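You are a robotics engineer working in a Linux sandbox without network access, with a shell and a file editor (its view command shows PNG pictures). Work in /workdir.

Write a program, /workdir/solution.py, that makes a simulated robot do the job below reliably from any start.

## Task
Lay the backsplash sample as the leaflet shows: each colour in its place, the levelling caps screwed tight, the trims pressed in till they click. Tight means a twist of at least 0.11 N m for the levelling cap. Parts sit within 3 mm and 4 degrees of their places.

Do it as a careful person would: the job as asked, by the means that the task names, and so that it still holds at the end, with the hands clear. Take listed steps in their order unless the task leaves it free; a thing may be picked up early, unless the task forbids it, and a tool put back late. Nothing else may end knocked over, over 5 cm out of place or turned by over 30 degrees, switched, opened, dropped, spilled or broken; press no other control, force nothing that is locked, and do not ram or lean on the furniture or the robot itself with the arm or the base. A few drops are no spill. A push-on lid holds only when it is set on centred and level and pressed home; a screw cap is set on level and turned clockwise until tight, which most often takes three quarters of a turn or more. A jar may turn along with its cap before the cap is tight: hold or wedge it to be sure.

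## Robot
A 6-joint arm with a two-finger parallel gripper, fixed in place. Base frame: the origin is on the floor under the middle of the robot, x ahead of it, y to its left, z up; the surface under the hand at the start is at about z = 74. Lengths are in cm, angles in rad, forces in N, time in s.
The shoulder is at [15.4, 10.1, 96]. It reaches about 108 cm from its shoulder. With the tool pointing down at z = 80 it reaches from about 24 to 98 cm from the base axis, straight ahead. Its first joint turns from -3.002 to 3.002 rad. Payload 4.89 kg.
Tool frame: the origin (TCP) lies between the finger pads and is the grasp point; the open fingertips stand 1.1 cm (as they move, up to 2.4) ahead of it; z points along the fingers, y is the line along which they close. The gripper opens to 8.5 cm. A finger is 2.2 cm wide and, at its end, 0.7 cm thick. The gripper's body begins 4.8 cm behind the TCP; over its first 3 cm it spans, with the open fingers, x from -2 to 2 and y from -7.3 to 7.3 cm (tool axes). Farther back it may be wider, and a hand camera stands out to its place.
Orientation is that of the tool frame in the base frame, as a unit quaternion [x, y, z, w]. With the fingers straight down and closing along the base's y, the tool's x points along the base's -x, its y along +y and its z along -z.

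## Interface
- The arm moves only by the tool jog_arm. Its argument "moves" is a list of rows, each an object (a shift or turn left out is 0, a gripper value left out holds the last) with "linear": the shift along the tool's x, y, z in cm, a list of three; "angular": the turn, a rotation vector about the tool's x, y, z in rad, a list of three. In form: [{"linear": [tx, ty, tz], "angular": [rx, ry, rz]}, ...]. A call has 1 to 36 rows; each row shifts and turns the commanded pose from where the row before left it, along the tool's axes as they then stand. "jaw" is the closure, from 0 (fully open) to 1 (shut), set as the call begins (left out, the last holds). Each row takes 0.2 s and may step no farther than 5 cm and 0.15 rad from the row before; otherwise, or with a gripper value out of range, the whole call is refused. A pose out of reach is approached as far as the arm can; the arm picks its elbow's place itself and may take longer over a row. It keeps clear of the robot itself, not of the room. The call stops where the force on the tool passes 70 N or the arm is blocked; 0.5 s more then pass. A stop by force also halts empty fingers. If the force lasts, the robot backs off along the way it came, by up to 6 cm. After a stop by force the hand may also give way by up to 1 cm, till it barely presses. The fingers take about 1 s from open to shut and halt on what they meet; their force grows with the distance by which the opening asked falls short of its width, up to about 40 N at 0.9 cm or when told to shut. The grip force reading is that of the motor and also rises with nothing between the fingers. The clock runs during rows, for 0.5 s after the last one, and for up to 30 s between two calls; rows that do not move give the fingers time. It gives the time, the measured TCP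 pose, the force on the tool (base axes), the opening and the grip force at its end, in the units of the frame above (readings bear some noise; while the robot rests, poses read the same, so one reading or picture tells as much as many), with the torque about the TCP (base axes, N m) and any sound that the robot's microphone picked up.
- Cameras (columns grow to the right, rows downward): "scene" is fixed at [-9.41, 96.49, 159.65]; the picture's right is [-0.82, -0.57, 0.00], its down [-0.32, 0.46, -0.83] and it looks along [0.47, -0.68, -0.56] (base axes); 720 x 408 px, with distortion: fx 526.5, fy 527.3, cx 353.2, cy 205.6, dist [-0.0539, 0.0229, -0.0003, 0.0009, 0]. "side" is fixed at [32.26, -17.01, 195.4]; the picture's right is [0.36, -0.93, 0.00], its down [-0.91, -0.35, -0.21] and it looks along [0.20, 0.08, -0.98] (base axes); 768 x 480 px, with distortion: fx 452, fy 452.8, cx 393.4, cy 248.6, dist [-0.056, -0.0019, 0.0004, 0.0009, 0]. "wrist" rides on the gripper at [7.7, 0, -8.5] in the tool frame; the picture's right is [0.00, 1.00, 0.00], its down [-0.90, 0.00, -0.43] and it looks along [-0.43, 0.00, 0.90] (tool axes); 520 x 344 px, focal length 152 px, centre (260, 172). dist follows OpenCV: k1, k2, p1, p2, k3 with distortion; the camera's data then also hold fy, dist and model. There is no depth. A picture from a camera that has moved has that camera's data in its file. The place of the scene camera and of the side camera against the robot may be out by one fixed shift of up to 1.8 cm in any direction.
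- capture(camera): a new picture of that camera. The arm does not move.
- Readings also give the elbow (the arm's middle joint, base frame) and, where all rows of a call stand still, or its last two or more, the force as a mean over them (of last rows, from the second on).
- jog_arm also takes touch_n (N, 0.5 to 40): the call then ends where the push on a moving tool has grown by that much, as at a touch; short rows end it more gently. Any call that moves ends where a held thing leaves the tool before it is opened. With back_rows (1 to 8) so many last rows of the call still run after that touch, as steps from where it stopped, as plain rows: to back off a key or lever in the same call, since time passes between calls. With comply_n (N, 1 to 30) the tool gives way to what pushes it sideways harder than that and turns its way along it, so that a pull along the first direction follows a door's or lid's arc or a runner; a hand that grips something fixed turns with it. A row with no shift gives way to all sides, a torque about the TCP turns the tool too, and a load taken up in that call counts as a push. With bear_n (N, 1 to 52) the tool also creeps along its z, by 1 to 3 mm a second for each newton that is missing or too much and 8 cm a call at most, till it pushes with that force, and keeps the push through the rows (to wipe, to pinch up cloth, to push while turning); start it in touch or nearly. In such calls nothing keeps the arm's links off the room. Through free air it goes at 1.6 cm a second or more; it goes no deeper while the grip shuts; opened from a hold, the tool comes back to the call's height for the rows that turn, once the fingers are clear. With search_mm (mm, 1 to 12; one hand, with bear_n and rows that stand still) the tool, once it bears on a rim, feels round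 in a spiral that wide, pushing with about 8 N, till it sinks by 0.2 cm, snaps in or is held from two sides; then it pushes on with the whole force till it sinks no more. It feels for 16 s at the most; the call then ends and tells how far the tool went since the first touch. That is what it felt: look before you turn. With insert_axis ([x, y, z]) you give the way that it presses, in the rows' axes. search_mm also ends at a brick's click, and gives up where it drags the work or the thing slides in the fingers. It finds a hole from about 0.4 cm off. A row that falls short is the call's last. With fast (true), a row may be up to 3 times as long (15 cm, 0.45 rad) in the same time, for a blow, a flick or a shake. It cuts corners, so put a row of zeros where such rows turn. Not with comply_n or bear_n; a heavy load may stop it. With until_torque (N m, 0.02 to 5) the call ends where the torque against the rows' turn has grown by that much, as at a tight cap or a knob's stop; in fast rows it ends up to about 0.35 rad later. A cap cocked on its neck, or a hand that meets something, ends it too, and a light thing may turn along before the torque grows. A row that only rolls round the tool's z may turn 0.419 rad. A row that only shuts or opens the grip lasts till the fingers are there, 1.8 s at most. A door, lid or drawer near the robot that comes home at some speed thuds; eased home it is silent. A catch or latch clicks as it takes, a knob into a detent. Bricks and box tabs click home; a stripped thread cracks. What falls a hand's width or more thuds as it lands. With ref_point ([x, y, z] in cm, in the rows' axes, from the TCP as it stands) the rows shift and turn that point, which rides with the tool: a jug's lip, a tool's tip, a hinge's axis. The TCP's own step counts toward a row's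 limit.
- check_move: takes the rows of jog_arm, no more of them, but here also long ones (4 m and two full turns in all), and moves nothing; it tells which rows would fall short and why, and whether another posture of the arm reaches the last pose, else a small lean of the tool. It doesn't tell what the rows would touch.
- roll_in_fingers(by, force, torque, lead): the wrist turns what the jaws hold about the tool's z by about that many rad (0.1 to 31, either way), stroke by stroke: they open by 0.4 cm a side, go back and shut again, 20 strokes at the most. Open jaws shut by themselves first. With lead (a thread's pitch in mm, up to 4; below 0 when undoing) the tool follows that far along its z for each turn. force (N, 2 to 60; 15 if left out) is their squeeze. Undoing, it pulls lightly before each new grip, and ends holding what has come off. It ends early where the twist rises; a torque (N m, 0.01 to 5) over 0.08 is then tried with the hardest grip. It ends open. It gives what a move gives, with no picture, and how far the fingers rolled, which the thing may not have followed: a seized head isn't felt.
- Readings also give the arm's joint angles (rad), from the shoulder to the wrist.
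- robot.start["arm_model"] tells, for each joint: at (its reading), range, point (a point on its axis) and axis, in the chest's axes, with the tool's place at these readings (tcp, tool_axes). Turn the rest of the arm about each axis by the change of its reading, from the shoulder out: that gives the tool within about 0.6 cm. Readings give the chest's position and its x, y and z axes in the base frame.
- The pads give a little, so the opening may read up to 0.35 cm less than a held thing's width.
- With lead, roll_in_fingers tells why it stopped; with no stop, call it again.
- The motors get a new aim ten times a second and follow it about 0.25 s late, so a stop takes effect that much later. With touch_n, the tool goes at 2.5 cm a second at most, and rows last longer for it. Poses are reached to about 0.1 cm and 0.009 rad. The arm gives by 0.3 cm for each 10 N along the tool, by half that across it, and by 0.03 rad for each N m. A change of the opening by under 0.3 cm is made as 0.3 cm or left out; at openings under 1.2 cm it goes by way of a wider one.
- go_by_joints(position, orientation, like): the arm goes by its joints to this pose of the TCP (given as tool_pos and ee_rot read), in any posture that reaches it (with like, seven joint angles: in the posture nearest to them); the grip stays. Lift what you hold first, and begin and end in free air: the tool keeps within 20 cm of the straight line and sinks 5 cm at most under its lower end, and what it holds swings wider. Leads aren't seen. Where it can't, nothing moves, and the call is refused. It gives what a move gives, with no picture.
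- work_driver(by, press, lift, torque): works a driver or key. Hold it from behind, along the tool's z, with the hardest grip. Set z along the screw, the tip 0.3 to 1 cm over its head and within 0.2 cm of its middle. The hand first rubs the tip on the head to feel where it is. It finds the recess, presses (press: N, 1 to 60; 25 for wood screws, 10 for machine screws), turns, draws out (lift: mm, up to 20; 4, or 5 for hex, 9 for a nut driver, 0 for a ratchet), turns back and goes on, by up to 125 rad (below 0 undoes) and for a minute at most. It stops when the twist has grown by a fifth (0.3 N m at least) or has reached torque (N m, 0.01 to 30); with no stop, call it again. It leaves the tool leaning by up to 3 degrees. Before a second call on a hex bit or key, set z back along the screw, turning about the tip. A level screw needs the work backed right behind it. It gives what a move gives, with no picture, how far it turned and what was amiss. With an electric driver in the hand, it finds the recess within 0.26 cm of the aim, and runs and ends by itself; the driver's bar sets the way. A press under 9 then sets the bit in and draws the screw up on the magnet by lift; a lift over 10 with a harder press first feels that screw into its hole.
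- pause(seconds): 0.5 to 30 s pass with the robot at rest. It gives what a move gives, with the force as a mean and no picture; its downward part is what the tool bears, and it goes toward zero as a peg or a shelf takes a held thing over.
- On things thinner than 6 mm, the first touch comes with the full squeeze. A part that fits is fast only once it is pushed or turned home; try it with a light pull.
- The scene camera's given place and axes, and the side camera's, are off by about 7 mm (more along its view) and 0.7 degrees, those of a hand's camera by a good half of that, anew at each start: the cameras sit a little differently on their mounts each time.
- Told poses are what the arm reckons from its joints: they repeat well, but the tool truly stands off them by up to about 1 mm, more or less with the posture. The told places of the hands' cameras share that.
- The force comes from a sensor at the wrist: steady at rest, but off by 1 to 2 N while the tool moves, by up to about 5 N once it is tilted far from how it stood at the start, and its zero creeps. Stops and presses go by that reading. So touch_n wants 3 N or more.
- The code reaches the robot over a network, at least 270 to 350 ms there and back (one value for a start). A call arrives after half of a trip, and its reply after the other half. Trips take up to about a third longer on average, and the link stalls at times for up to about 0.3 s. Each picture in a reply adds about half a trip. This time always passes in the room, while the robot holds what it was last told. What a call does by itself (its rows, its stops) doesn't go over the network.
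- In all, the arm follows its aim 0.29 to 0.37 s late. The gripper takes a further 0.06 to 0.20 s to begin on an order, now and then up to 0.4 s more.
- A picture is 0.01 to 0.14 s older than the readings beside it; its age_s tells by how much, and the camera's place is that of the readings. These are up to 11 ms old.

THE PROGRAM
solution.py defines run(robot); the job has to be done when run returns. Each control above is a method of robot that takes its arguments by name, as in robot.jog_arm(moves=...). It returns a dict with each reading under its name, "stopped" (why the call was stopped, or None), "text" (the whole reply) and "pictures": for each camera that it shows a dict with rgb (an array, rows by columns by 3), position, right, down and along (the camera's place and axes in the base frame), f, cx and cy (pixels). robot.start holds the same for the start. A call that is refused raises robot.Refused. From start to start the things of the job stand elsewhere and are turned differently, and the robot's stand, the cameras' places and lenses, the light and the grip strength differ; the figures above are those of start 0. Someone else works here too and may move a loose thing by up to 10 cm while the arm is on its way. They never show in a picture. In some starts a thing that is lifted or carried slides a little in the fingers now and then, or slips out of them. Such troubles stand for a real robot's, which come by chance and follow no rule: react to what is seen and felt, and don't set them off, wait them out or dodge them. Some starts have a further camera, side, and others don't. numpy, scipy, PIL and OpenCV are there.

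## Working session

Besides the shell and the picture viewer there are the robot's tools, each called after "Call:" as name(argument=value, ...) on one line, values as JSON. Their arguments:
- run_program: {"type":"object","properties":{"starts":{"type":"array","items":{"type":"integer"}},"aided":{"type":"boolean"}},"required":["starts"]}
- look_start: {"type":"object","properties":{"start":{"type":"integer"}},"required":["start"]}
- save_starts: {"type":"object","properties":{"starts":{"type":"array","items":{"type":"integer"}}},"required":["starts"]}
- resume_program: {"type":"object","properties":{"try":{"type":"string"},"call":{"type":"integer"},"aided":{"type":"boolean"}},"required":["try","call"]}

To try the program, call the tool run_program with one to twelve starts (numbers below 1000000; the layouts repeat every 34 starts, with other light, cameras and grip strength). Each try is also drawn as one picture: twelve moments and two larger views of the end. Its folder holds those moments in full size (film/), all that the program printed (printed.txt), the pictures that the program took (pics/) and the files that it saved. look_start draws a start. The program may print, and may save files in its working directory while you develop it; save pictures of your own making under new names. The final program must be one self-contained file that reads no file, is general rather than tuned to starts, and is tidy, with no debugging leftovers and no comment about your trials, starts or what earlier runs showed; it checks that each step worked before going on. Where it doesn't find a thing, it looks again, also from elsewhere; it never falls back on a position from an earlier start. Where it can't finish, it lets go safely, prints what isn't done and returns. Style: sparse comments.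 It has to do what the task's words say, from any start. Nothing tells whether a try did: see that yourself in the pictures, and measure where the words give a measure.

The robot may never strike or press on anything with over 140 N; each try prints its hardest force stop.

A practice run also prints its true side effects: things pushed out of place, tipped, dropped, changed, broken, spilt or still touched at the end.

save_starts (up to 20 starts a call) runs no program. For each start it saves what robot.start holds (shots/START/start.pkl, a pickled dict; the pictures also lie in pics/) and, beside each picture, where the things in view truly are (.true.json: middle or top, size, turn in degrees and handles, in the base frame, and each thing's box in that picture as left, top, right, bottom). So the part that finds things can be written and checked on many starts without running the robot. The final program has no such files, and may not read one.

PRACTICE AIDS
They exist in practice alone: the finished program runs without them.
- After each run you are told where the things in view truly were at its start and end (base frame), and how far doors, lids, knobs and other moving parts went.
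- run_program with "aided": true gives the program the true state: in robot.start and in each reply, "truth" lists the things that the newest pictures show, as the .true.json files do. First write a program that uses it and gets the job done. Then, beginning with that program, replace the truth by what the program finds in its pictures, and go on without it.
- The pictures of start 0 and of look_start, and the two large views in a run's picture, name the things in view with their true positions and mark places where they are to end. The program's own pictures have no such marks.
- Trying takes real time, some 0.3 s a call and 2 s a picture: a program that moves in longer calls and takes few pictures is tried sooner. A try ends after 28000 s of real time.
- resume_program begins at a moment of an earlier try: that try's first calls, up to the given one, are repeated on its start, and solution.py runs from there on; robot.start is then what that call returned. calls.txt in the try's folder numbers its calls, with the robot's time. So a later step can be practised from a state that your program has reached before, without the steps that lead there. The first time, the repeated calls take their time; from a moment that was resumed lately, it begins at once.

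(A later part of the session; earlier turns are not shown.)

```bash
cd /workdir && cat src/e_room.py src/f_hand.py
```

```text
# ---------------------------------------------------------------- room to move

SHOULDER_Z, ARM_LENGTH = 96.0, 80.3
FINGER_POINTS = 40
LEAFLET_SLOPE = np.tan(np.radians(30))
END_GRIP, DEEP_GRIP, HIGH_GRIP = -6.5, 0.3, 1.65
POSTS = ((-1, 1), (1, 1), (-1, -1), (1, -1))


def wrist_joints(pose):
    """The places of the wrist's last two bends, and how far the arm is stretched to them."""
    wrist, z = pose([0, 0, -24.2]), pose.R[:, 2]
    yaw = natural_yaw(wrist)
    link = (z @ heading(yaw)) * UP - z[2] * heading(yaw)
    bend = wrist - 10 * link / np.linalg.norm(link)
    stretch = np.hypot((bend - PIVOT) @ heading(yaw), bend[2] - SHOULDER_Z)
    return np.array([wrist, bend, bend - 12.7 * heading(yaw + np.pi / 2)]), stretch


def reachable(pose, lift=0.0):
    turn = tool_yaw(pose) - natural_yaw(pose([0, 0, -24.2]))
    stretch = max(wrist_joints(pose.shifted(z * UP))[1] for z in {0, lift})
    return stretch < ARM_LENGTH and radius(pose.p) > 27 and abs(turn) < 2.85


def hand_balls(pose, opening):
    """Centres and radii of balls that outline the hand; the first are points on the fingers."""
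    half, tip = opening / 2, tip_ahead(opening)
    balls = [(x, side * (half + out), tip - up, 0) for side in (-1, 1) for x in (-1.1, -0.55, 0, 0.55, 1.1)
             for out, up in ((0, 0), (0.6, 0), (1.33, 0.75), (1.33, 2.2))]
    balls += [ball for side in (-1, 1) for ball in ((0, side * (half + 1.4), tip - 5.4, 2), (0, side * 5.2, -6.8, 2.2))]
    balls = np.array(balls + [(7.7, 0, -9.5, 2.8), (0, 0, -9, 4.2), (0, 0, -16, 4.5)])
    return np.vstack([pose(balls[:, :3]), wrist_joints(pose)[0]]), np.r_[balls[:, 3], 6, 6, 6]


class Room:
    """What stands on the table: the board with its spacers, the leaflet and the parts."""

    def __init__(self, board):
        self.board, self.table_z = board, board.p[2] - BOARD_H
        self.slab = Part("board", np.array([2 * EDGE_U, BACK_V - FRONT_V, BOARD_H]),
                         self.place(0, (BACK_V + FRONT_V) / 2, -BOARD_H))
        self.spacers = [Part(kind, np.array(size), self.place(u * PITCH_U / 2, v * PITCH_V / 2)) for u, v in POSTS
                        for kind, size in (("post", (2 * POST_R, 2 * POST_R, POST_H)),
                                           ("arm", (2, 0.35, CROSS_H)), ("arm", (0.35, 2, CROSS_H)))]
        self.leaflet = None
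        self.loose, self.laid = [], []

    def place(self, u, v, z=0.0, turn=0.0):
        return self.board @ level_pose([u, v, z], turn)

    def move_board(self, board):
        change, self.board = board @ self.board.inverse(), board
        for part in [self.slab] + self.spacers + self.laid + [part for part in self.loose if self.is_raised(part)]:
            part.pose = change @ part.pose

    def is_raised(self, part):
        return part.pose.p[2] > self.table_z + 1

    def leaflet_corners(self):
        width, depth, height = LEAFLET
        return self.leaflet([[x, y, z] for x in (-width / 2 - 0.5, width / 2 + 0.5)
                             for y, z in ((0, 0), (depth, 0), (height * LEAFLET_SLOPE, height))])

    def lookalikes(self, part):
        """The corners of the known things that could be taken for the part."""
        alike = [other for other in self.laid + self.loose if (other.colour, other.is_trim) == (part.colour, part.is_trim)]
        bodies = [other.body() for other in alike + self.spacers * (part.colour == "white")]
        return bodies if self.leaflet is None else bodies + [self.leaflet_corners()]

    def from_leaflet(self, points):
        if self.leaflet is None:
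            return np.full(len(points), 99.0)
        x, y, z = self.leaflet.local(points).T
        return np.maximum.reduce([np.abs(x) - LEAFLET[0] / 2, (z * LEAFLET_SLOPE - y) * 0.87,
                                  y - LEAFLET[1], z - LEAFLET[2]]) - 0.5

    def from_things(self, points, skip=None):
        middle = points.mean(0)
        reach = np.linalg.norm(points - middle, axis=1).max() + 5
        gaps = [part.gap(points) for part in self.loose + self.laid + self.spacers + [self.slab]
                if part is not skip and flat(part.pose.p - middle) < reach + part.size[0]]
        return np.min(gaps + [self.from_leaflet(points)], axis=0)

    def ground(self, points):
        """The height of the table, or nearly that of the board or a laid tile, under each point."""
        beds = [self.slab] + [part for part in self.laid if part.kind == "tile"]
        return np.max([np.where(bed.distance(points) < -0.3, bed.pose.p[2] + bed.size[2] - 0.2, self.table_z)
                       for bed in beds], axis=0)

    def clearance(self, pose, opening, skip=None):
        centres, radii = hand_balls(pose, opening)
        over = centres[:, 2] - self.table_z
        return (np.minimum(self.from_things(centres, skip), np.where(over > 0.1, over + 0.5, over - 0.1)) - radii).min()

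    def settled(self, part):
        """Levels a stray that has a flat bed to itself: the table, the board or the tiles."""
        for z in () if part.toppled else self.table_z + np.array([0, BOARD_H, BOARD_H + TILE[2]]):
            level = part.moved(level_pose(at_height(part.centre, z), part.pose.yaw))
            free = self.from_things(level.grid(0.9, 0.3), part).min() > 0.1
            if free and abs(level.centre[2] - part.centre[2]) < 0.8:
                if z == self.table_z:
                    return replace(level, stray=False, seen_from=99.0)
                if self.from_things(level.grid(0.5, -0.3), part).max() < 0.3:
                    return level
        return part

    def missing(self):
        """One sample of each sort of part of which too few are accounted for."""
        sorts = [("tile", colour, 3) for colour in COLOURS] + [("cap", "", 4), ("short", "", 2), ("long", "", 1)]
        return [Part(kind, sizes_of(kind)[0], self.board, colour, stray=True) for kind, colour, count in sorts
                if sum((part.kind, part.colour) == (kind, colour) for part in self.loose + self.laid) < count]

    def on_table(self, point):
        u, v, _ = self.board.local(point)
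        return abs(u) < 50 and -22 < v < 32

    def free_spot(self, part, room=4.0):
        """A place in easy reach with room all round the part, turned as it is."""
        spots = [self.board([u, v, -BOARD_H]) for u in range(-48, 49, 3) for v in range(-21, 19, 3)]
        outline = part.grid(z=0.3) - part.pose.p

        def cost(p):
            return flat(p - part.pose.p) - 30 * min(self.from_things(outline + p, part).min(), room)
        return min((p for p in spots if 40 < radius(p) < 84), key=cost)

    def note(self, plan):
        """Updates the loose parts from a view. Returns those that it shows."""
        if self.leaflet is not None:
            plan.hide(self.leaflet_corners())
        shown = []
        for new in find_parts(plan):
            if any(np.median(old.distance(new.grid())) < 0.3 for old in self.loose
                   if (old.kind, new.kind) == ("long", "short") or old.stray):
                continue
            old = next((old for old in self.loose if old.kind == new.kind and old not in shown and not old.stray
                        and flat(old.pose.p - new.pose.p) < 2.0), None)
            if old is None:
                self.loose.append(new)
            else:
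                old.sightings += 1
                if new.colour != "white":
                    old.colour = new.colour
                if new.seen_from < max(1.1 * old.seen_from, 32) or flat(old.pose.p - new.pose.p) > 1:
                    old.pose, old.size, old.seen_from = new.pose, new.size, new.seen_from
            shown.append(old or new)
        for old in [old for old in self.loose if old not in shown and not old.stray and not self.is_raised(old)]:
            near = np.linalg.norm(old.pose.p - plan.view.eye.p) < 36
            bare = near and (plan.share(plan.warm, old.grid(0.5)) or 0) > 0.85
            if bare or any(np.median(new.distance(old.grid(0.5))) < 0.2 for new in shown):
                self.loose.remove(old)
        return shown


# ---------------------------------------------------------------- grasps

@dataclass
class Grasp:
    pose: Pose
    opening: float
    lean: float
    clearance: float
    cost: float


def grip_width(part):
    if part.kind == "cap":
        return 2 * FLANGE_R if part.pose.R[2, 2] < -0.6 else 2 * CAP_R
    return part.size[1]


def squared(pose, part):
    """A part's pose in the tool frame, once the fingers have centred it and squared it to their pads."""
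    y, z = np.array([0, np.copysign(1, pose.R[1, 1]), 0]), pose.R[:, 2] * [1, 0, 1]
    z /= np.linalg.norm(z)
    return Pose(pose(UP * part.size[2] / 2) * [1, 0, 1] - z * part.size[2] / 2, np.array([np.cross(y, z), y, z]).T)


def plan_grasp(room, part, offsets=None, yaws=None, tip_height=None):
    """The best way to take a part that rests flat, or None where it is out of reach."""
    tip_height = tip_height or {"tile": 0.4, "cap": 0.9}.get(part.kind, DEEP_GRIP)
    if offsets is None:
        offsets = {"tile": (0, -1.2, 1.2, -2.4, 2.4), "cap": (0,), "long": (0, -2, 2)}.get(part.kind, (0, 1.5, -2, -4))
    if yaws is None:
        yaws = part.pose.yaw + np.arange(0, 2 * np.pi, np.pi / 8 if part.kind == "cap" else np.pi)
    out, width, grasps = azimuth(part.pose.p), grip_width(part), []
    for lean in (0,) if part.kind == "tile" else (0, 0.1, 0.2, 0.3, 0.4):
        for yaw in yaws:
            roll = abs(lean * np.sin(yaw - out))
            if roll > (0.08 if part.kind == "cap" else 0.21):
                continue
            R = leaning(yaw, lean, out)
            for offset in offsets:
                tips = part.pose.p + offset * heading(yaw) + UP * (tip_height + roll * width / 2 + 1.1 * lean)
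                pose = Pose(tips - R[:, 2] * tip_ahead(width), R)
                if not reachable(pose, 6):
                    continue
                for spare in (3.0, 2.0, 1.3, 0.8)[not part.is_trim:]:
                    clearance = room.clearance(pose, width + spare, part)
                    cost = (0.25 * abs(offset - offsets[0]) + 0.25 / spare + 0.1 * abs(wrap(yaw - out)) + 8 * lean
                            - 4 * min(clearance, 0.2) - min(clearance, 1.0 if part.kind == "cap" else 0.6))
                    grasps.append(Grasp(pose, width + spare, lean, clearance, cost))
        if any(grasp.clearance > 0.2 for grasp in grasps):
            break
    return min(grasps, key=lambda grasp: grasp.cost, default=None)


def stray_holds(part):
    """Ways to hold a stray: the tool's axes, the point between the fingertips and how good a hold that is."""
    axis, all_round = part.pose.R[:, 2], np.arange(12) * np.pi / 6
    if part.toppled:
        on_head = grip_width(part) > 2 * CAP_R
        ways = [(yaw, lean, lean + 1.0) for yaw in (all_round if on_head else [bearing(-axis)]) for lean in (0.4, 0.2, 0)]
        ways += [(bearing(axis), lean, 0.3 - lean) for lean in (-0.9, -0.7) if not on_head]
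        for (yaw, lean, swing), depth in product(ways, (0.9, 0.6, 0.3)):
            R = leaning(yaw, lean, yaw)
            yield R, part.pose(UP * (0.4 if on_head else 2.1)) + depth * R[:, 2], depth + 2 * swing
        for turn in () if on_head else (-np.pi / 2, np.pi / 2):
            yield upright(bearing(axis) + turn), part.centre - 0.7 * UP, 1.9
        return
    swing = np.cross(UP, axis) / np.sinc(np.arccos(min(axis[2], 1)) / np.pi)
    yaws = all_round if part.kind == "cap" else bearing(rot(-swing) @ part.pose.R[:, 0]) + np.array([0, np.pi])
    offsets = [0] if part.kind == "cap" else np.linspace(-1, 1, 7) * min(0.39 * part.size[0], 6.5)
    depths = {"tile": (0.5, 0.7, 1.0, 1.5), "cap": (1.0, 1.7)}.get(part.kind, (0.6, 1.0, 1.6, 2.2))
    for share, yaw in product((1, 0.5, 0) if axis[2] < 0.98 else (1, 0), yaws):
        R = rot(share * swing) @ upright(yaw)
        skew = abs(R[:, 1] @ axis) * grip_width(part) / 2 + 0.5 * abs(R[:, 0] @ axis)
        for offset, depth in product(offsets, depths):
            tips = part.pose([offset, 0, part.size[2]]) + depth * R[:, 2]
            yield R, tips, min(depth, 1.6) - skew - 0.08 * abs(offset)


def plan_rescue(room, part):
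    """The best way to take a stray, or None where it is out of reach."""
    width, best = grip_width(part), None
    widest = TRIM_H if part.is_trim else width
    for R, tips, worth in stray_holds(part):
        pose = Pose(tips - R[:, 2] * tip_ahead(width), R)
        if not reachable(pose, 6):
            continue
        clearance = room.clearance(pose, width, part)
        for spare in (0.6, 1.2, 2.0, 2.8):
            clearance = min(clearance, room.clearance(pose, widest + spare, part))
            cost = (0.6 / spare - worth - 5 * min(clearance, 0.2) - min(clearance, 0.7)
                    + 0.1 * abs(tool_yaw(pose) - azimuth(tips)))
            if best is None or cost < best.cost:
                best = Grasp(pose, widest + spare, 0.0, clearance, cost)
            if clearance < 0:
                break
    return best


def plan_drag(room, part):
    """How to slide a part by a fingertip on its top to where it can be gripped: (tool pose, shift)."""
    outline, options, raised = part.grid(z=0.3), [], room.is_raised(part)
    tightest = min(room.from_things(outline, part).min() - 0.1, 0.6)
    for angle in room.board.yaw + np.arange(24) * np.pi / 12:
        squeeze = 0.0
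        for length in np.arange(1, 30, 1.5):
            shift = length * heading(angle)
            squeeze = max(squeeze, tightest - room.from_things(outline + shift, part).min())
            if squeeze > 2.5 or room.slab.gap(outline + shift).min() < min(tightest, 0.2):
                break
            end = part.pose.p + shift
            if length > 2 and radius(end) < 87 and (room.on_table(end) or radius(end) < radius(part.pose.p)):
                options.append((length + 25 * squeeze, shift))
    others, room.loose = room.loose, [other for other in room.loose if other is not part]
    try:
        for _, shift in sorted(options, key=lambda option: option[0])[:12 if raised else None]:
            grasp = (plan_rescue if part.stray else plan_grasp)(room, part.moved(part.pose.shifted(shift)))
            if grasp and grasp.clearance > 0.45 and not grasp.lean:
                break
        else:
            return None
    finally:
        room.loose = others
    top, out, best = part.pose(UP * part.size[2]), azimuth(part.pose.p), (0.0, None)
    for lean, turn in product((0, 0.25, 0.4, 0.55, 0.7, 0.8), (0, 1.57, -1.57, 2.3, -2.3, -2.8)):
        R = leaning(out + turn, lean, out)
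        corners = box_corners((-1.08, -0.6, tip_ahead(0)), (1.08, 0.6, tip_ahead(0))) @ R.T
        pose = Pose(top - corners[corners[:, 2] < corners[:, 2].min() + 0.1].mean(0), R)
        if reachable(pose, 6):
            gap = min(room.clearance(pose.shifted(k * shift), 0, part) for k in (0, 0.33, 0.67, 1))
            best = max(best, (min(gap, 1.5) - lean - 0.05 * abs(turn) + 2, pose), key=lambda item: item[0])
    return best[1] and (best[1], shift)
< truncated lines 288-406 >
...he view."""
        room, parts = self.room, self.room.laid + self.room.loose
        for height, v, turn in ((17, 3, 0), (22, -4, 0), (22, 0, 1.57)):
            view = self.look_at(self.board([0, v, 0]), height, [self.facing + turn])
            score, board = follow_board(view, self.board, self.portrait)
            if score > 0.45:
                break
        else:
            raise Failed("the board is not where it was")
        agree = 0
        # With all three trims on it, too little of the rim shows to do better.
        if sum(part.is_trim and room.is_raised(part) for part in parts) < 3:
            change = board @ self.board.inverse()
            hidden = view.cover([change(part.body()) for part in parts], 1)
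            fit, agree = fit_board([view.without(hidden)], board)
            board = fit if agree > 0.5 else board
        dbg("track", _r(self.board.local(board.p)[:2]), round(np.degrees(wrap(board.yaw - self.board.yaw)), 2), round(score, 2), round(agree, 2))
        if flat(board.p - self.board.p) > 0.1 or abs(wrap(board.yaw - self.board.yaw)) > 0.004:
            room.move_board(board)
        self.portrait = portrait(view, self.board)
        self.scan_board(view)
        return view

    def scan_board(self, view):
        """Looks for missing parts on the board."""
        room = self.room
        for part in room.missing():
            for point in stray_spots(view, part, room.lookalikes(part), self.board.p[2] + 1, 20, least=0.3)[:1]:
                if room.slab.distance(point) < 0 and not any(other.stray for other in room.loose):
                    dbg("NOTE scan", part.name, _r(self.board.local(point), 1))
                    room.loose.append(part.moved(level_pose(point, 0)))

    def tour(self, shift=0.0):
        """Views that cover the whole table."""
        for u, v in ((-12, -14), (-38, -10), (-36, 14), (-8, 8), (16, 8), (38, 16), (40, -8), (14, -14)):
            point = self.board([u + shift, v + shift / 2, 0])
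            point += heading(azimuth(point)) * max(0, 36 - radius(point))
            yield self.look_at(point, 35 - abs(shift) / 2, [self.facing + wrap(azimuth(point) - self.facing) / 2])

    def survey(self):
        """Finds the board, the leaflet and the parts."""
        views = self.find_board()
        self.rise(self.room.table_z + 35 - self.arm.goal.p[2], step=4)
        plans = [Plan(view, self.board) for view in views + list(self.tour())]
        score, leaflet = find_leaflet(plans)
        self.room.leaflet = leaflet if score > 0.5 else None
        for plan in plans:
            self.room.note(plan)
        dbg("board", _r(self.board.p), round(self.board.yaw, 4), "leaflet", self.room.leaflet and _r(self.board.local(self.room.leaflet.p), 1), [(p.colour or p.kind)[0] + str(p.sightings) for p in self.room.loose])

    def locate(self, part, view=None):
        """Finds a stray near its supposed place, or anywhere in a view. Returns it, or None."""
        room, reach = self.room, 24 if view else 20
        if part in room.loose:
            room.loose.remove(part)
        view = view or self.look_at(part.centre, 26, [azimuth(part.centre)])
        for point in stray_spots(view, part, room.lookalikes(part), self.board.p[2], reach)[:2]:
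            yaws = azimuth(point) + np.array([1.9, 0.0, -1.9]) + self.random.uniform(-0.4, 0.4)
            views = [self.look_at(point + (part.size[0] / 8 - 2.5) * heading(yaw), 17, [yaw]) for yaw in yaws]
            found, filled = fit_stray(views + [view], part, room.lookalikes(part), point, room.ground)
            dbg_stray(self, part, found, filled, point, views + [view])
            if filled > 0.55:
                room.loose.append(room.settled(found))
                return room.loose[-1]
        return None

    def choose(self, kind, colour):
        """The handiest known part of a kind. If there is none, the table and the board are searched again."""
        def known():
            return [part for part in self.room.loose if (part.kind, part.colour) == (kind, colour)]
        wanted = Part(kind, sizes_of(kind)[0], self.board, colour, stray=True)
        for shift in (0, 7, -7):
            for view in self.tour(shift) if not known() else ():
                self.room.note(Plan(view, self.board))
                if not known() and shift:
                    self.locate(wanted.moved(level_pose(view.tool.p, 0)), view)
                if known():
                    break
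            if known() or self.locate(wanted):
                return min(known(), key=self.effort)
        raise Hopeless(f"no {wanted.name} was found")

    def effort(self, part):
        if part.stray or self.room.is_raised(part):
            return -20.0
        grasp = plan_grasp(self.room, part)
        return (grasp.cost if grasp else 10) + radius(part.pose.p) / 100 + 2 / part.sightings

    def measure(self, part):
        """Looks closely at a part that rests flat. Tells whether it was seen."""
        grasp, raised = plan_grasp(self.room, part), self.room.is_raised(part)
        yaw = (tool_yaw(grasp.pose) if grasp else part.pose.yaw) + np.pi / 2 * (part.kind == "long")
        for turn, height, ahead in ((0, 14, 0), (np.pi, 15, 0), (0, 12, 4)):
            yaws = [yaw + turn, yaw + turn + np.pi]
            if part.kind == "long":
                yaws.sort(key=lambda y: abs(wrap(y - azimuth(part.pose.p))))
            view = self.look_at(part.pose.p + ahead * heading(yaws[0]), height + 2 * raised, yaws)
            if raised:
                fit, agree, ends = best_fit(view, part)
                if agree > 0.55 and ends:
                    part.pose, part.size = fit.pose, fit.size
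                    return True
            elif part in self.room.note(Plan(view, self.board)):
                return True
            if part not in self.room.loose:
                break
        return False

    def inspect(self, part):
        """Measures a part from close by. Returns it, or None if it is gone."""
        was_stray = part.stray
        if was_stray:
            part = self.locate(part)
        if part is None or part.stray or self.measure(part):
            return part
        if part not in self.room.loose:
            return None
        return part if was_stray else self.locate(part)

    # Taking and leaving

    def pick(self, part, grasp, regrip=0.0):
        """With regrip, a first squeeze low down centres the part, and the real grip is that much higher."""
        arm, was_stray = self.arm, part.stray
        arm.grip(grasp.opening)
        self.go(grasp.pose.nudged([0, 0, -3.2, 0, 0, 0]))
        part.stray = True
        if self.touch(grasp.pose, 5, step=0.4) and arm.pose.p[2] > grasp.pose.p[2] + (0.6 if was_stray else 0.25):
            raise Failed(f"a finger met something beside the {part.name}")
        arm.grip(0)
        if was_stray and part.is_trim and (arm.opening > 1.95) != part.lying:
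            part.pose = part.pose.nudged([0, 0, (part.size[2] - part.size[1]) / 2, 0, 0, 0])
            part.size = part.size[[0, 2, 1]]
        if abs(arm.opening - grip_width(part)) > (0.6 if was_stray else 0.35):
            raise Failed(f"the {part.name} is not between the fingers")
        if regrip:
            arm.grip(arm.opening + 0.6)
            self.move(arm.goal.shifted(regrip * UP), step=0.5)
            arm.grip(0)
        self.room.loose.remove(part)
        self.held = part.moved(squared(arm.pose.inverse() @ part.pose, part))
        if was_stray and self.touch(arm.goal.shifted(1.0 * UP), 9, step=0.25):
            self.let_go()
            raise Failed(f"the {part.name} is caught")
        self.rise(3.0)

    def holding_at(self, pose):
        """The tool pose that puts the held part at a pose."""
        return pose @ self.held.pose.inverse()

    def height_over(self, rest):
        return float((self.arm.pose @ self.held.pose).p[2] - rest.p[2])

    def sink(self, rest, force, step=0.15, beyond=0.7):
        """Lowers the held part towards its pose at rest until it bears. Returns the height that is left."""
        self.touch(self.holding_at(rest.shifted(-beyond * UP)), force, step)
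        return self.height_over(rest)

    def let_go(self, spare=1.2):
        """Opens the fingers and draws them up. Returns the part, which counts as a stray until it is checked."""
        part, self.held = replace(self.held, pose=self.arm.pose @ self.held.pose, stray=True), None
        self.room.loose.append(part)
        self.arm.grip(self.arm.opening + spare)
        self.rise(2.5, step=0.6)
        return part

    def put_down(self, trusted=True):
        """Sets the held part on a free spot of the table."""
        if self.held.kind == "cap" and self.held.pose.R[2, 2] > -0.97:
            return self.tip_cap()
        yaw = (self.arm.goal @ self.held.pose).yaw
        level = level_pose(at_height(self.arm.goal.p, self.room.table_z), yaw)
        rest = Pose(self.room.free_spot(self.held.moved(level)), level.R)
        self.go(self.holding_at(rest.shifted(2.0 * UP)))
        height = self.sink(rest, 4, step=0.25, beyond=1.5)
        part = self.let_go()
        part.pose, part.stray, part.seen_from = rest, not trusted or abs(height) > 0.5, 99.0

    def tip_cap(self):
        """Sets down a cap that is held askew, with the hand swung over to bring it as nearly upright as can be."""
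        spot = self.room.free_spot(self.held.moved(level_pose(at_height(self.arm.goal.p, self.room.table_z), 0)), 9)
        tools = [leaning(yaw, lean, yaw) for yaw in np.arange(12) * np.pi / 6 for lean in (-1.0, -0.5, 0, 0.5)]
        poses = [Pose(spot + 3.5 * UP - R @ self.held.centre, R) for R in tools]
        pose = max(poses, key=lambda pose: 10 * (pose @ self.held.pose).R[2, 2] - 30 * (not reachable(pose, 6))
                   + 3 * min(self.room.clearance(pose.shifted(-UP), 5.5), 1))
        self.go(pose.shifted(1.5 * UP))
        self.touch(pose.shifted(-2.5 * UP), 3, step=0.25)
        self.let_go(2.6)
        self.rise(4.0)

    def drag(self, part, pose, shift):
        """Slides a part along with the shut fingers on its top."""
        was_stray = part.stray
        self.arm.grip(0)
        self.go(pose.shifted(2 * UP))
        part.stray = True
        met = self.touch(pose.shifted(-UP * (1.0 if was_stray else 0.5)), 3)
        if not met or abs(self.arm.pose.p[2] - pose.p[2]) > (1.0 if was_stray else 0.55):
            raise Failed(f"the {part.name} is not under the fingertip")
        start = Pose(self.arm.pose.p - 0.3 * UP, self.arm.goal.R)
        self.move(start, settle=0)
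        self.touch(start.shifted(shift), 12, step=0.5)
        self.rise(2.0)
        part.pose, part.stray = part.pose.shifted(shift), was_stray

    def fetch(self, part, make_room=True):
        """Brings a part that is too far off, hemmed in or askew to where it can be taken properly."""
        if part.stray:
            grasp = plan_rescue(self.room, part)
        else:
            grasp = plan_grasp(self.room, part, (0, -3, 3, -6, 6) if part.kind == "short" else None)
        dbg("fetch", part.name, part.stray, grasp and (_r(grasp.clearance), _r(grasp.opening), _r(part.pose.local(grasp.pose([0, 0, tip_ahead(grip_width(part))])), 1)))
        slide = None if grasp and (grasp.clearance > 0.1 or part.kind == "cap") else plan_drag(self.room, part)
        neighbours = [other for other in self.room.loose if other is not part and not other.stray
                      and other.gap(part.grid(z=0.3)).min() < 2]
        if slide:
            self.drag(part, *slide)
        elif neighbours and make_room and not (grasp and grasp.clearance > 0):
            other = self.inspect(neighbours[self.random.integers(len(neighbours))])
            if other:
                self.fetch(other, make_room=False)
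        elif grasp:
            self.pick(part, grasp)
            self.put_down()
        else:
            part.stray = True
            raise Failed(f"there is no way to get at the {part.name}")

    def take(self, kind, colour=""):
        """Leaves a part of this kind in the fingers, held from straight above. Lying trims are taken by an end."""
        for _ in range(10):
            strays = [part for part in self.room.loose if part.stray]
            part = self.inspect(strays[0] if strays else self.choose(kind, colour))
            if part is None or not (part.stray or (part.kind, part.colour) == (kind, colour)):
                continue
            if part.stray:
                grasp = None
            elif part.lying:
                yaws = [self.facing + wrap(part.pose.yaw - self.facing, np.pi)] if self.room.is_raised(part) else None
                grasp = plan_grasp(self.room, part, (END_GRIP,), yaws)
            else:
                grasp = plan_grasp(self.room, part)
            if grasp and grasp.clearance > 0.1 and not grasp.lean:
                return self.pick(part, grasp, (HIGH_GRIP - DEEP_GRIP) * (part.is_trim and not part.lying))
            near_board = self.room.slab.gap(part.grid()).min() < 3
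            self.fetch(part)
            if near_board:
                self.track_board()
        raise Failed(f"no {colour} {kind} could be taken")

    def check_hold(self):
        """Looks whether the tile or cap still sits between the fingers as it was taken."""
        view = self.arm.look()
        guess = self.held.moved(view.tool @ self.held.pose)
        if guess.kind == "tile" and colour_of(view, guess) not in (guess.colour, "white"):
            self.held.colour = colour_of(view, guess)
            raise Failed("the tile in hand has another colour")
        fit, agree, _ = fit_part(view, guess, (0.5, 0.1, 0.2, 0, 0.03, 0.01))
        dbg("hold", guess.kind, guess.colour, _r(guess.pose.local(fit.pose.p)), _r(rotvec(guess.pose.R.T @ fit.pose.R), 3), round(agree, 2))
        if agree < 0.45 or flat(fit.pose.p - guess.pose.p) > 0.55:
            raise Failed(f"the {guess.name} sits badly in the fingers")

    def recover(self):
        """After a mishap: puts down what is still held, or frees the fingers and finds what fell."""
        arm = self.arm
        arm.wait(5)
        if self.held and arm.opening > 0.8:
            self.rise(1.0)
            self.put_down(trusted=False)
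        else:
            lost, self.held = self.held, None
            if arm.opening > 0.5 and arm.reply["finger_force"] > 10:
                arm.grip(min(arm.opening + 1.0, MAX_OPENING))
            if lost:
                dbg("LOST", lost.kind, _r(self.board.local(arm.pose.p), 1))
                self.room.loose.append(replace(lost, pose=arm.pose @ lost.pose, stray=True))
            self.rise(5.0)

    def withdraw(self):
        """Leaves nothing in the fingers and takes the hand clear."""
        for _ in range(3):
            try:
                if self.held:
                    self.recover()
                return self.rise(10.0, step=2.0)
            except Failed:
                continue
        self.arm.grip(MAX_OPENING)
```

```bash
cd /workdir && cat src/g_job.py
```

```text
# ---------------------------------------------------------------- the job

GROOVE_DEPTH, SEATED_TOP = 0.48, 2.02


class Job(Worker):
    def __init__(self, robot):
        super().__init__(robot)
        self.tiles, self.unpushed = {}, set()
        self.roll_side = self.free_force = self.free_torque = None

    def bring(self, rest, height):
        """Carries the held part over its place, either way round. Returns the place, turned that way."""
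        def effort(pose):
            tool = self.holding_at(pose)
            return (abs(tool_yaw(tool) - natural_yaw(tool.p)) + 0.1 * abs(tool_yaw(tool) - tool_yaw(self.arm.goal))
                    + 10 * (self.from_leaflet(tool) < 1))
        rest = min((Pose(rest.p, rest.R @ rot(UP * turn)) for turn in (0, np.pi)), key=effort)
        before = self.arm.force
        self.go(self.holding_at(rest.shifted(height * UP)))
        self.arm.wait()
        if np.linalg.norm(self.arm.force - before) > 6:
            raise Failed(f"something is in the way of the {self.held.name}")
        self.free_force, self.free_torque = self.arm.force, self.arm.torque
        return rest

    def seat(self, rest, enough, tries):
        """Lowers the held part into a tight place, steered by the push of the edges that it lands on.

        Tells whether it came down far enough.
        """
        arm, half = self.arm, self.held.size[:2] / 2
        for count in range(1, tries + 1):
            if self.sink(rest, 5) > enough - 0.1:
                self.move(Pose(at_height(arm.goal.p, arm.pose.p[2] - 0.3), arm.goal.R), step=0.1, settle=4)
            height = self.height_over(rest)
            force = arm.force - self.free_force
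            torque = 100 * (arm.torque - self.free_torque) - np.cross(arm.pose.R @ self.held.pose.p, force)
            push, spot = (force @ rest.R)[:2], (np.cross(UP, torque) @ rest.R)[:2] / max(force[2], 2)
            dbg("seat", self.held.kind, count - 1, round(height, 2), "F", _r(force @ rest.R, 1), "spot", _r(spot, 1), "Tz", round(torque[2], 1))
            if height < enough or count == tries:
                return height < enough
            step = np.clip(push / 1.5, -1, 1) - np.sign(spot) * ((np.abs(push) < 1) & (np.abs(spot) > half / 2 + 0.7))
            if flat(step) < 0.5:
                step = heading(2.4 * count)[:2]
            turn = 0.004 * np.clip(torque[2] / (3 * half[0]), -1, 1)
            self.held.pose = self.held.pose.nudged(-np.r_[0.08 * step, 0, 0, 0, turn])
            self.rise(0.5, step=0.25)
            self.move(self.holding_at(rest.shifted((height + 0.3) * UP)), settle=0)

    def feel(self, point, yaw):
        """Touches down on a point with the shut fingers. Returns the height found over the board."""
        if self.arm.opening > 0.3:
            self.arm.grip(0)
        tool = Pose(point + UP * tip_ahead(0), upright(yaw))
        above = tool.shifted(1.1 * UP)
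        if flat(self.arm.goal.p - tool.p) < 1.0:
            self.move(above, step=1.0, settle=0)
        else:
            self.go(above)
        self.touch(tool.shifted(-0.7 * UP), 3.5)
        return float(self.arm.pose.p[2] - tip_ahead(0) - self.board.p[2])

    def accept(self, part, pose):
        self.room.loose.remove(part)
        self.room.laid.append(part)
        part.pose, part.stray = pose, False

    # Tiles

    def slot(self, column, row, out=(0.0, 0.0)):
        return self.room.place(column * (PITCH_U + out[0]), row * (PITCH_V + out[1]))

    def lay_tile(self, column, row):
        """Outer tiles go down a little outwards, which leaves room for the fingers."""
        self.take("tile", dict(ROWS)[row][column + 1])
        place = self.slot(column, row, (0.2, 1.2 if column else 0.6))
        rest = self.bring(place, POST_H + 0.7)
        self.check_hold()
        self.touch(self.holding_at(rest.shifted(1.2 * UP)), 4, step=0.45)
        if not self.seat(rest, 0.42, 8):
            raise Failed(f"the {self.held.name} does not go down into its place")
        tile = self.let_go(0.42)
        top = self.feel(place.p + TILE[2] * UP, tool_yaw(self.arm.goal))
        dbg("top", column, row, round(top, 2))
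        self.rise(1.0)
        if abs(top - TILE[2]) > 0.2:
            raise Failed(f"the {tile.name} does not lie flat")
        self.accept(tile, place)
        self.tiles[column, row] = tile
        self.unpushed |= {((column, row), axis) for axis in (0, 1) if (column, row)[axis]}

    def check_tiles(self):
        """Measures the board and its tiles. Tiles that are far off count as strays again."""
        views = [self.track_board()]
        for slot, tile in list(self.tiles.items()):
            for count in range(3):
                if count == len(views):
                    views.append(self.look_at(self.board.p, 16, [self.facing + (0, -np.pi / 2, np.pi / 2)[count]]))
                fit, agree, _ = fit_part(views[count], tile, tolerances=(0.5, 0.3, 0.2))
                if agree > 0.5 and colour_of(views[count], fit) == tile.colour:
                    tile.pose = fit.pose
                    break
            else:
                tile.stray = True
            error, turn = self.tile_error(slot), wrap(tile.pose.yaw - self.board.yaw)
            dbg("tile", slot, tile.colour, count, round(agree, 2), _r(error), round(np.degrees(turn), 1))
            if tile.stray or abs(turn) > 0.15 or (np.abs(error) > np.where(slot, 2.0, 0.6)).any():
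                dbg("NOTE off", slot, tile.name)
                tile.stray = True
                self.room.laid.remove(tile)
                self.room.loose.append(self.tiles.pop(slot))

    def tile_error(self, slot):
        return self.slot(*slot).local(self.tiles[slot].pose.p)[:2]

    def push_tile(self, slot, axis):
        """Pushes an outer tile home along u (axis 0) or v (axis 1) with the narrow sides of both fingers."""
        tile, opening = self.tiles[slot], (2.6, 6.0)[axis]
        outwards = slot[axis] * self.board.R[:, axis]
        if abs(self.arm.opening - opening) > 0.3:
            self.arm.grip(opening)
        off = (tile.pose.p - self.slot(*slot).p) @ outwards
        edge = tile.pose.p + outwards * (TILE[axis] / 2 + FINGER_HALF) + UP * (0.3 + tip_ahead(opening))
        middle = natural_yaw(edge)
        start = Pose(edge + 0.9 * outwards, upright(middle + wrap(bearing(outwards) - middle, np.pi)))
        self.go(start.shifted(1.2 * UP))
        if self.touch(start, 4, step=0.3):
            raise Failed("a finger came down on a tile")
        self.touch(start.shifted(outwards * (0.05 - 0.9 - off)), 4)
        left = (self.arm.pose.p - edge) @ outwards + off
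        dbg("pushed", slot, axis, round(off, 2), round(left, 2), bool(self.arm.stopped))
        tile.pose = tile.pose.shifted(outwards * min(left - off, 0))
        self.unpushed.discard((slot, axis))
        self.move(start.shifted(-0.4 * outwards), start.shifted(1.5 * UP - 0.4 * outwards), step=0.8, settle=0)

    def lay_rows(self, rows):
        """Lays the tiles that these rows lack and pushes all of them home."""
        slots, rounds = [(column, row) for row in rows for column in (0, -1, 1)], 0
        for _ in range(12):
            self.check_tiles()
            empty = [slot for slot in slots if slot not in self.tiles]
            if empty:
                self.lay_tile(*empty[0])
                continue
            pushes = [(slot, axis) for axis, slot in product((1, 0), slots) if (slot, axis) in self.unpushed
                      or self.tile_error(slot)[axis] * slot[axis] > 0.2 + 0.05 * rounds]
            if not pushes:
                return
            for slot, axis in pushes:
                self.push_tile(slot, axis)
            rounds += 1
        raise Failed("the tiles do not stay in their places")

    # Caps

    def screw_cap(self, column, row):
        arm = self.arm
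        self.track_board()
        self.take("cap")
        post = self.room.place(column * PITCH_U / 2, row * PITCH_V / 2)
        rest = self.bring(post.shifted(1.94 * UP), 1.6)
        self.check_hold()
        self.move(self.holding_at(rest.shifted(1.1 * UP)), step=0.5)
        if 0.5 < self.sink(rest, 4) < 1.1:
            arm.wait(4, bear_n=6, search_mm=4)
            arm.goal = arm.pose
            dbg("searched", round(self.height_over(rest), 2), arm.stopped)
        dbg("cap on", round(self.height_over(rest), 2))
        if not -0.3 < self.height_over(rest) < 0.5:
            raise Failed("the cap does not sit on its post")
        cap, self.held = self.held, None
        for _ in range(3):
            arm.roll(by=25, force=20, torque=0.25, lead=3)
            tight = "torque asked" in (arm.stopped or "")
            dbg("roll", arm.stopped, round((arm.pose @ cap.pose).p[2] - self.board.p[2], 2))
            if tight:
                break
        yaw = tool_yaw(arm.goal)
        cap = replace(cap, pose=level_pose(arm.pose(cap.pose.p), yaw), stray=True)
        self.room.loose.append(cap)
        self.rise(2.5, step=0.6)
        top = self.feel(at_height(cap.pose.p, self.board.p[2] + TILE[2] + CAP_H), yaw)
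        dbg("cap top", round(top, 2))
        self.rise(1.0)
        if not tight or abs(top - TILE[2] - CAP_H) > 0.2:
            self.unscrew(cap.pose.shifted(UP * (self.board.p[2] + top - CAP_H - cap.pose.p[2])), cap)
            raise Failed("the cap did not come down tight on the tiles")
        self.accept(cap, post.shifted(TILE[2] * UP))

    def unscrew(self, pose, cap):
        """Leaves the cap in the fingers."""
        arm = self.arm
        arm.grip(4.0)
        self.move(Pose(pose.p + UP * (0.9 + tip_ahead(2 * CAP_R)), upright(natural_yaw(pose.p))), step=0.5)
        arm.roll(by=-25, force=40, torque=1.0, lead=-3)
        arm.grip(0)
        self.room.loose.remove(cap)
        self.held = cap.moved(Pose(UP * (0.9 + tip_ahead(2 * CAP_R)), rot([np.pi, 0, 0])))
        if self.touch(arm.goal.shifted(2.5 * UP), 6):
            self.let_go()
            raise Hopeless("a cap is stuck on its post")

    # Trims

    def roll_poses(self, side):
        """Poses of the held trim from flat to nearly a quarter turn, over the front tiles and overhanging them."""
        width, height = self.held.size[1:]
        ahead = -np.sign(self.held.pose.R[0, 0])
        poses = []
        for share in np.linspace(0, 1, 8):
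            angle = np.radians(70) * share
            R = self.board.R @ rot([0, side * angle, 0]) @ rot(UP * ahead * np.pi / 2)
            over = TILE[2] + width / 2 * np.sin(angle) + height / 2 * np.cos(angle) + 4 - 2.8 * share
            poses.append(Pose(self.board([side * 11.5, -5.5, over]) - R[:, 2] * height / 2, R))
        return poses

    def quarter_turn(self):
        """Tips the trim, held by one end, onto its next face on top of the tiles."""
        def room_for(side):
            tools = [self.holding_at(pose) for pose in self.roll_poses(side)]
            centres, radii = (part[FINGER_POINTS:] for part in hand_balls(tools[-1].shifted(-1.2 * UP), 4.5))
            gaps = np.minimum(self.room.from_things(centres), centres[:, 2] - self.room.table_z) - radii
            return min(gaps[:-3].min(), 1.0) + 0.05 * gaps[-3:].min() - 10 * (not all(map(reachable, tools)))
        side = self.roll_side = self.roll_side or max((-1, 1), key=room_for)
        poses = self.roll_poses(side)
        self.go(self.holding_at(poses[0]))
        self.move(*map(self.holding_at, poses[1:]))
        height = self.sink(poses[-1].shifted(-1.2 * UP), 3)
        dbg("rolled", side, round(height, 2))
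        trim, self.held = self.held, None
        self.room.loose.append(replace(trim, size=trim.size[[0, 2, 1]], stray=False,
                                       pose=self.room.place(side * 12, -5.5, TILE[2], np.pi / 2)))
        self.arm.grip(grip_width(trim) + 1.8)
        past_end = trim.size[0] / 2 + END_GRIP + 2
        self.move(self.arm.goal.shifted(-past_end * self.board.R[:, 1]), step=1.5, settle=0)
        self.rise(6.0, step=2.0)
        self.move(Pose(self.arm.goal.p + 3 * UP, upright(self.facing)), settle=0)

    def seat_trim(self, place):
        """One end goes in first and is slid up to the end of the groove, so that the other drops in."""
        arm, along = self.arm, place.R[:, 0]
        rest = Pose(place.p, self.bring(place.shifted(-0.8 * along), GROOVE_DEPTH + TILE[2] + 0.6).R)
        slant = rot(GROOVE_DEPTH / self.held.size[0] * place.R[:, 1])
        slanted = Pose(place([-0.8, 0, GROOVE_DEPTH / 2]), slant @ rest.R)
        self.touch(self.holding_at(slanted.shifted(1.0 * UP)), 4, step=0.45)
        self.seat(slanted, 0.18, 4)
        start = Pose(at_height(arm.goal.p, arm.pose.p[2] + 0.05), arm.goal.R)
        self.move(start)
        if self.touch(start.shifted(1.6 * along), 3.5, step=0.08):
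            short = 0.08 - place.local(arm.pose(self.held.pose.p))[0]
            dbg("slid", round(short, 2), _r(arm.force - self.free_force, 1))
            self.held.pose = self.held.pose.shifted(short * along @ arm.pose.R)
        self.touch(self.holding_at(rest.shifted(0.3 * UP)), 5)
        if not self.seat(rest, 0.2, 6) and self.height_over(rest) > 0.35:
            raise Failed(f"the {self.held.name} does not go down into its groove")

    def press(self, point, yaw):
        """Presses on a trim until it clicks or is plainly down. Returns the height of its top."""
        arm = self.arm
        first = self.feel(point, yaw)
        if not SEATED_TOP - 0.25 < first < SEATED_TOP + 0.3:
            raise Failed("the trim is not in its groove")
        while not arm.clicked and arm.force[2] < 50 and arm.pose.p[2] - arm.goal.p[2] < 2.4:
            self.move(arm.goal.shifted(-0.4 * UP), step=0.15)
        force = arm.force[2]
        top = self.feel(point, yaw)
        dbg("press", round(first, 2), arm.clicked, round(force, 1), round(top, 2))
        self.rise(1.0)
        return top

    def fit_trim(self, side):
        """Fits the trim on the left (-1), at the back (0) or on the right (1). It only clicks one way up."""
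        for _ in range(4):
            self.track_board()
            self.take("short" if side else "long")
            while self.held.lying:
                self.quarter_turn()
                self.take("short" if side else "long")
            place = self.room.place(side * (FACE_U + GROOVE / 2), (not side) * (FACE_V + GROOVE / 2),
                                    -GROOVE_DEPTH, abs(side) * np.pi / 2)
            self.arm.clicked = False
            self.seat_trim(place)
            trim, yaw = self.let_go(1.1), tool_yaw(self.arm.goal)
            top = self.press(place(UP * TRIM_H), yaw)
            if top > SEATED_TOP + 0.15:
                raise Failed(f"the {trim.name} does not go down")
            trim.pose, trim.stray = place, False
            if self.arm.clicked:
                self.accept(trim, place)
                self.roll_side = None
                return
            self.pick(trim, plan_grasp(self.room, trim, (END_GRIP,), [self.facing] if side else None, HIGH_GRIP))
            self.quarter_turn()
        raise Failed("the trim does not click")

    def check_trims(self):
        """Presses again on any trim that has come up."""
        self.track_board()
        for trim in [part for part in self.room.laid if part.is_trim]:
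            point, yaw = trim.pose(UP * TRIM_H), self.facing
            self.arm.clicked = False
            if self.feel(point, yaw) > SEATED_TOP + 0.1 and self.press(point, yaw) > SEATED_TOP + 0.15:
                raise Hopeless(f"the {trim.name} does not stay down")

    # The whole job

    def attempt(self, step, *arguments):
        problem = None
        for _ in range(12):
            try:
                if problem:
                    self.recover()
                return step(*arguments)
            except Hopeless:
                raise
            except (Failed, self.arm.robot.Refused) as failure:
                problem = failure
                dbg("PROBLEM", step.__name__, problem)
        raise Hopeless(problem)

    def steps(self):
        rows = [row for row, _ in ROWS]
        for count, name in enumerate(("middle", "back", "front"), 1):
            yield f"the {name} row", self.lay_rows, rows[:count]
        for column, row in POSTS:
            yield f"the {'back' if row > 0 else 'front'} {'right' if column > 0 else 'left'} cap", self.screw_cap, column, row
        for side, name in ((0, "back"), (-1, "left"), (1, "right")):
            yield f"the {name} trim", self.fit_trim, side
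        yield "the last check of the trims", self.check_trims


def run(robot):
    job = Job(robot)
    _STATE["job"] = job
    left = list(job.steps())
    try:
        job.survey()
        while left:
            job.attempt(*left[0][1:])
            left.pop(0)
        dbg_end(job)
    except (Failed, robot.Refused) as problem:
        print("Not done:", ", ".join(name for name, *_ in left), "-", problem)
    finally:
        job.withdraw()
        dbg('END', job.arm.reply['time'])
```

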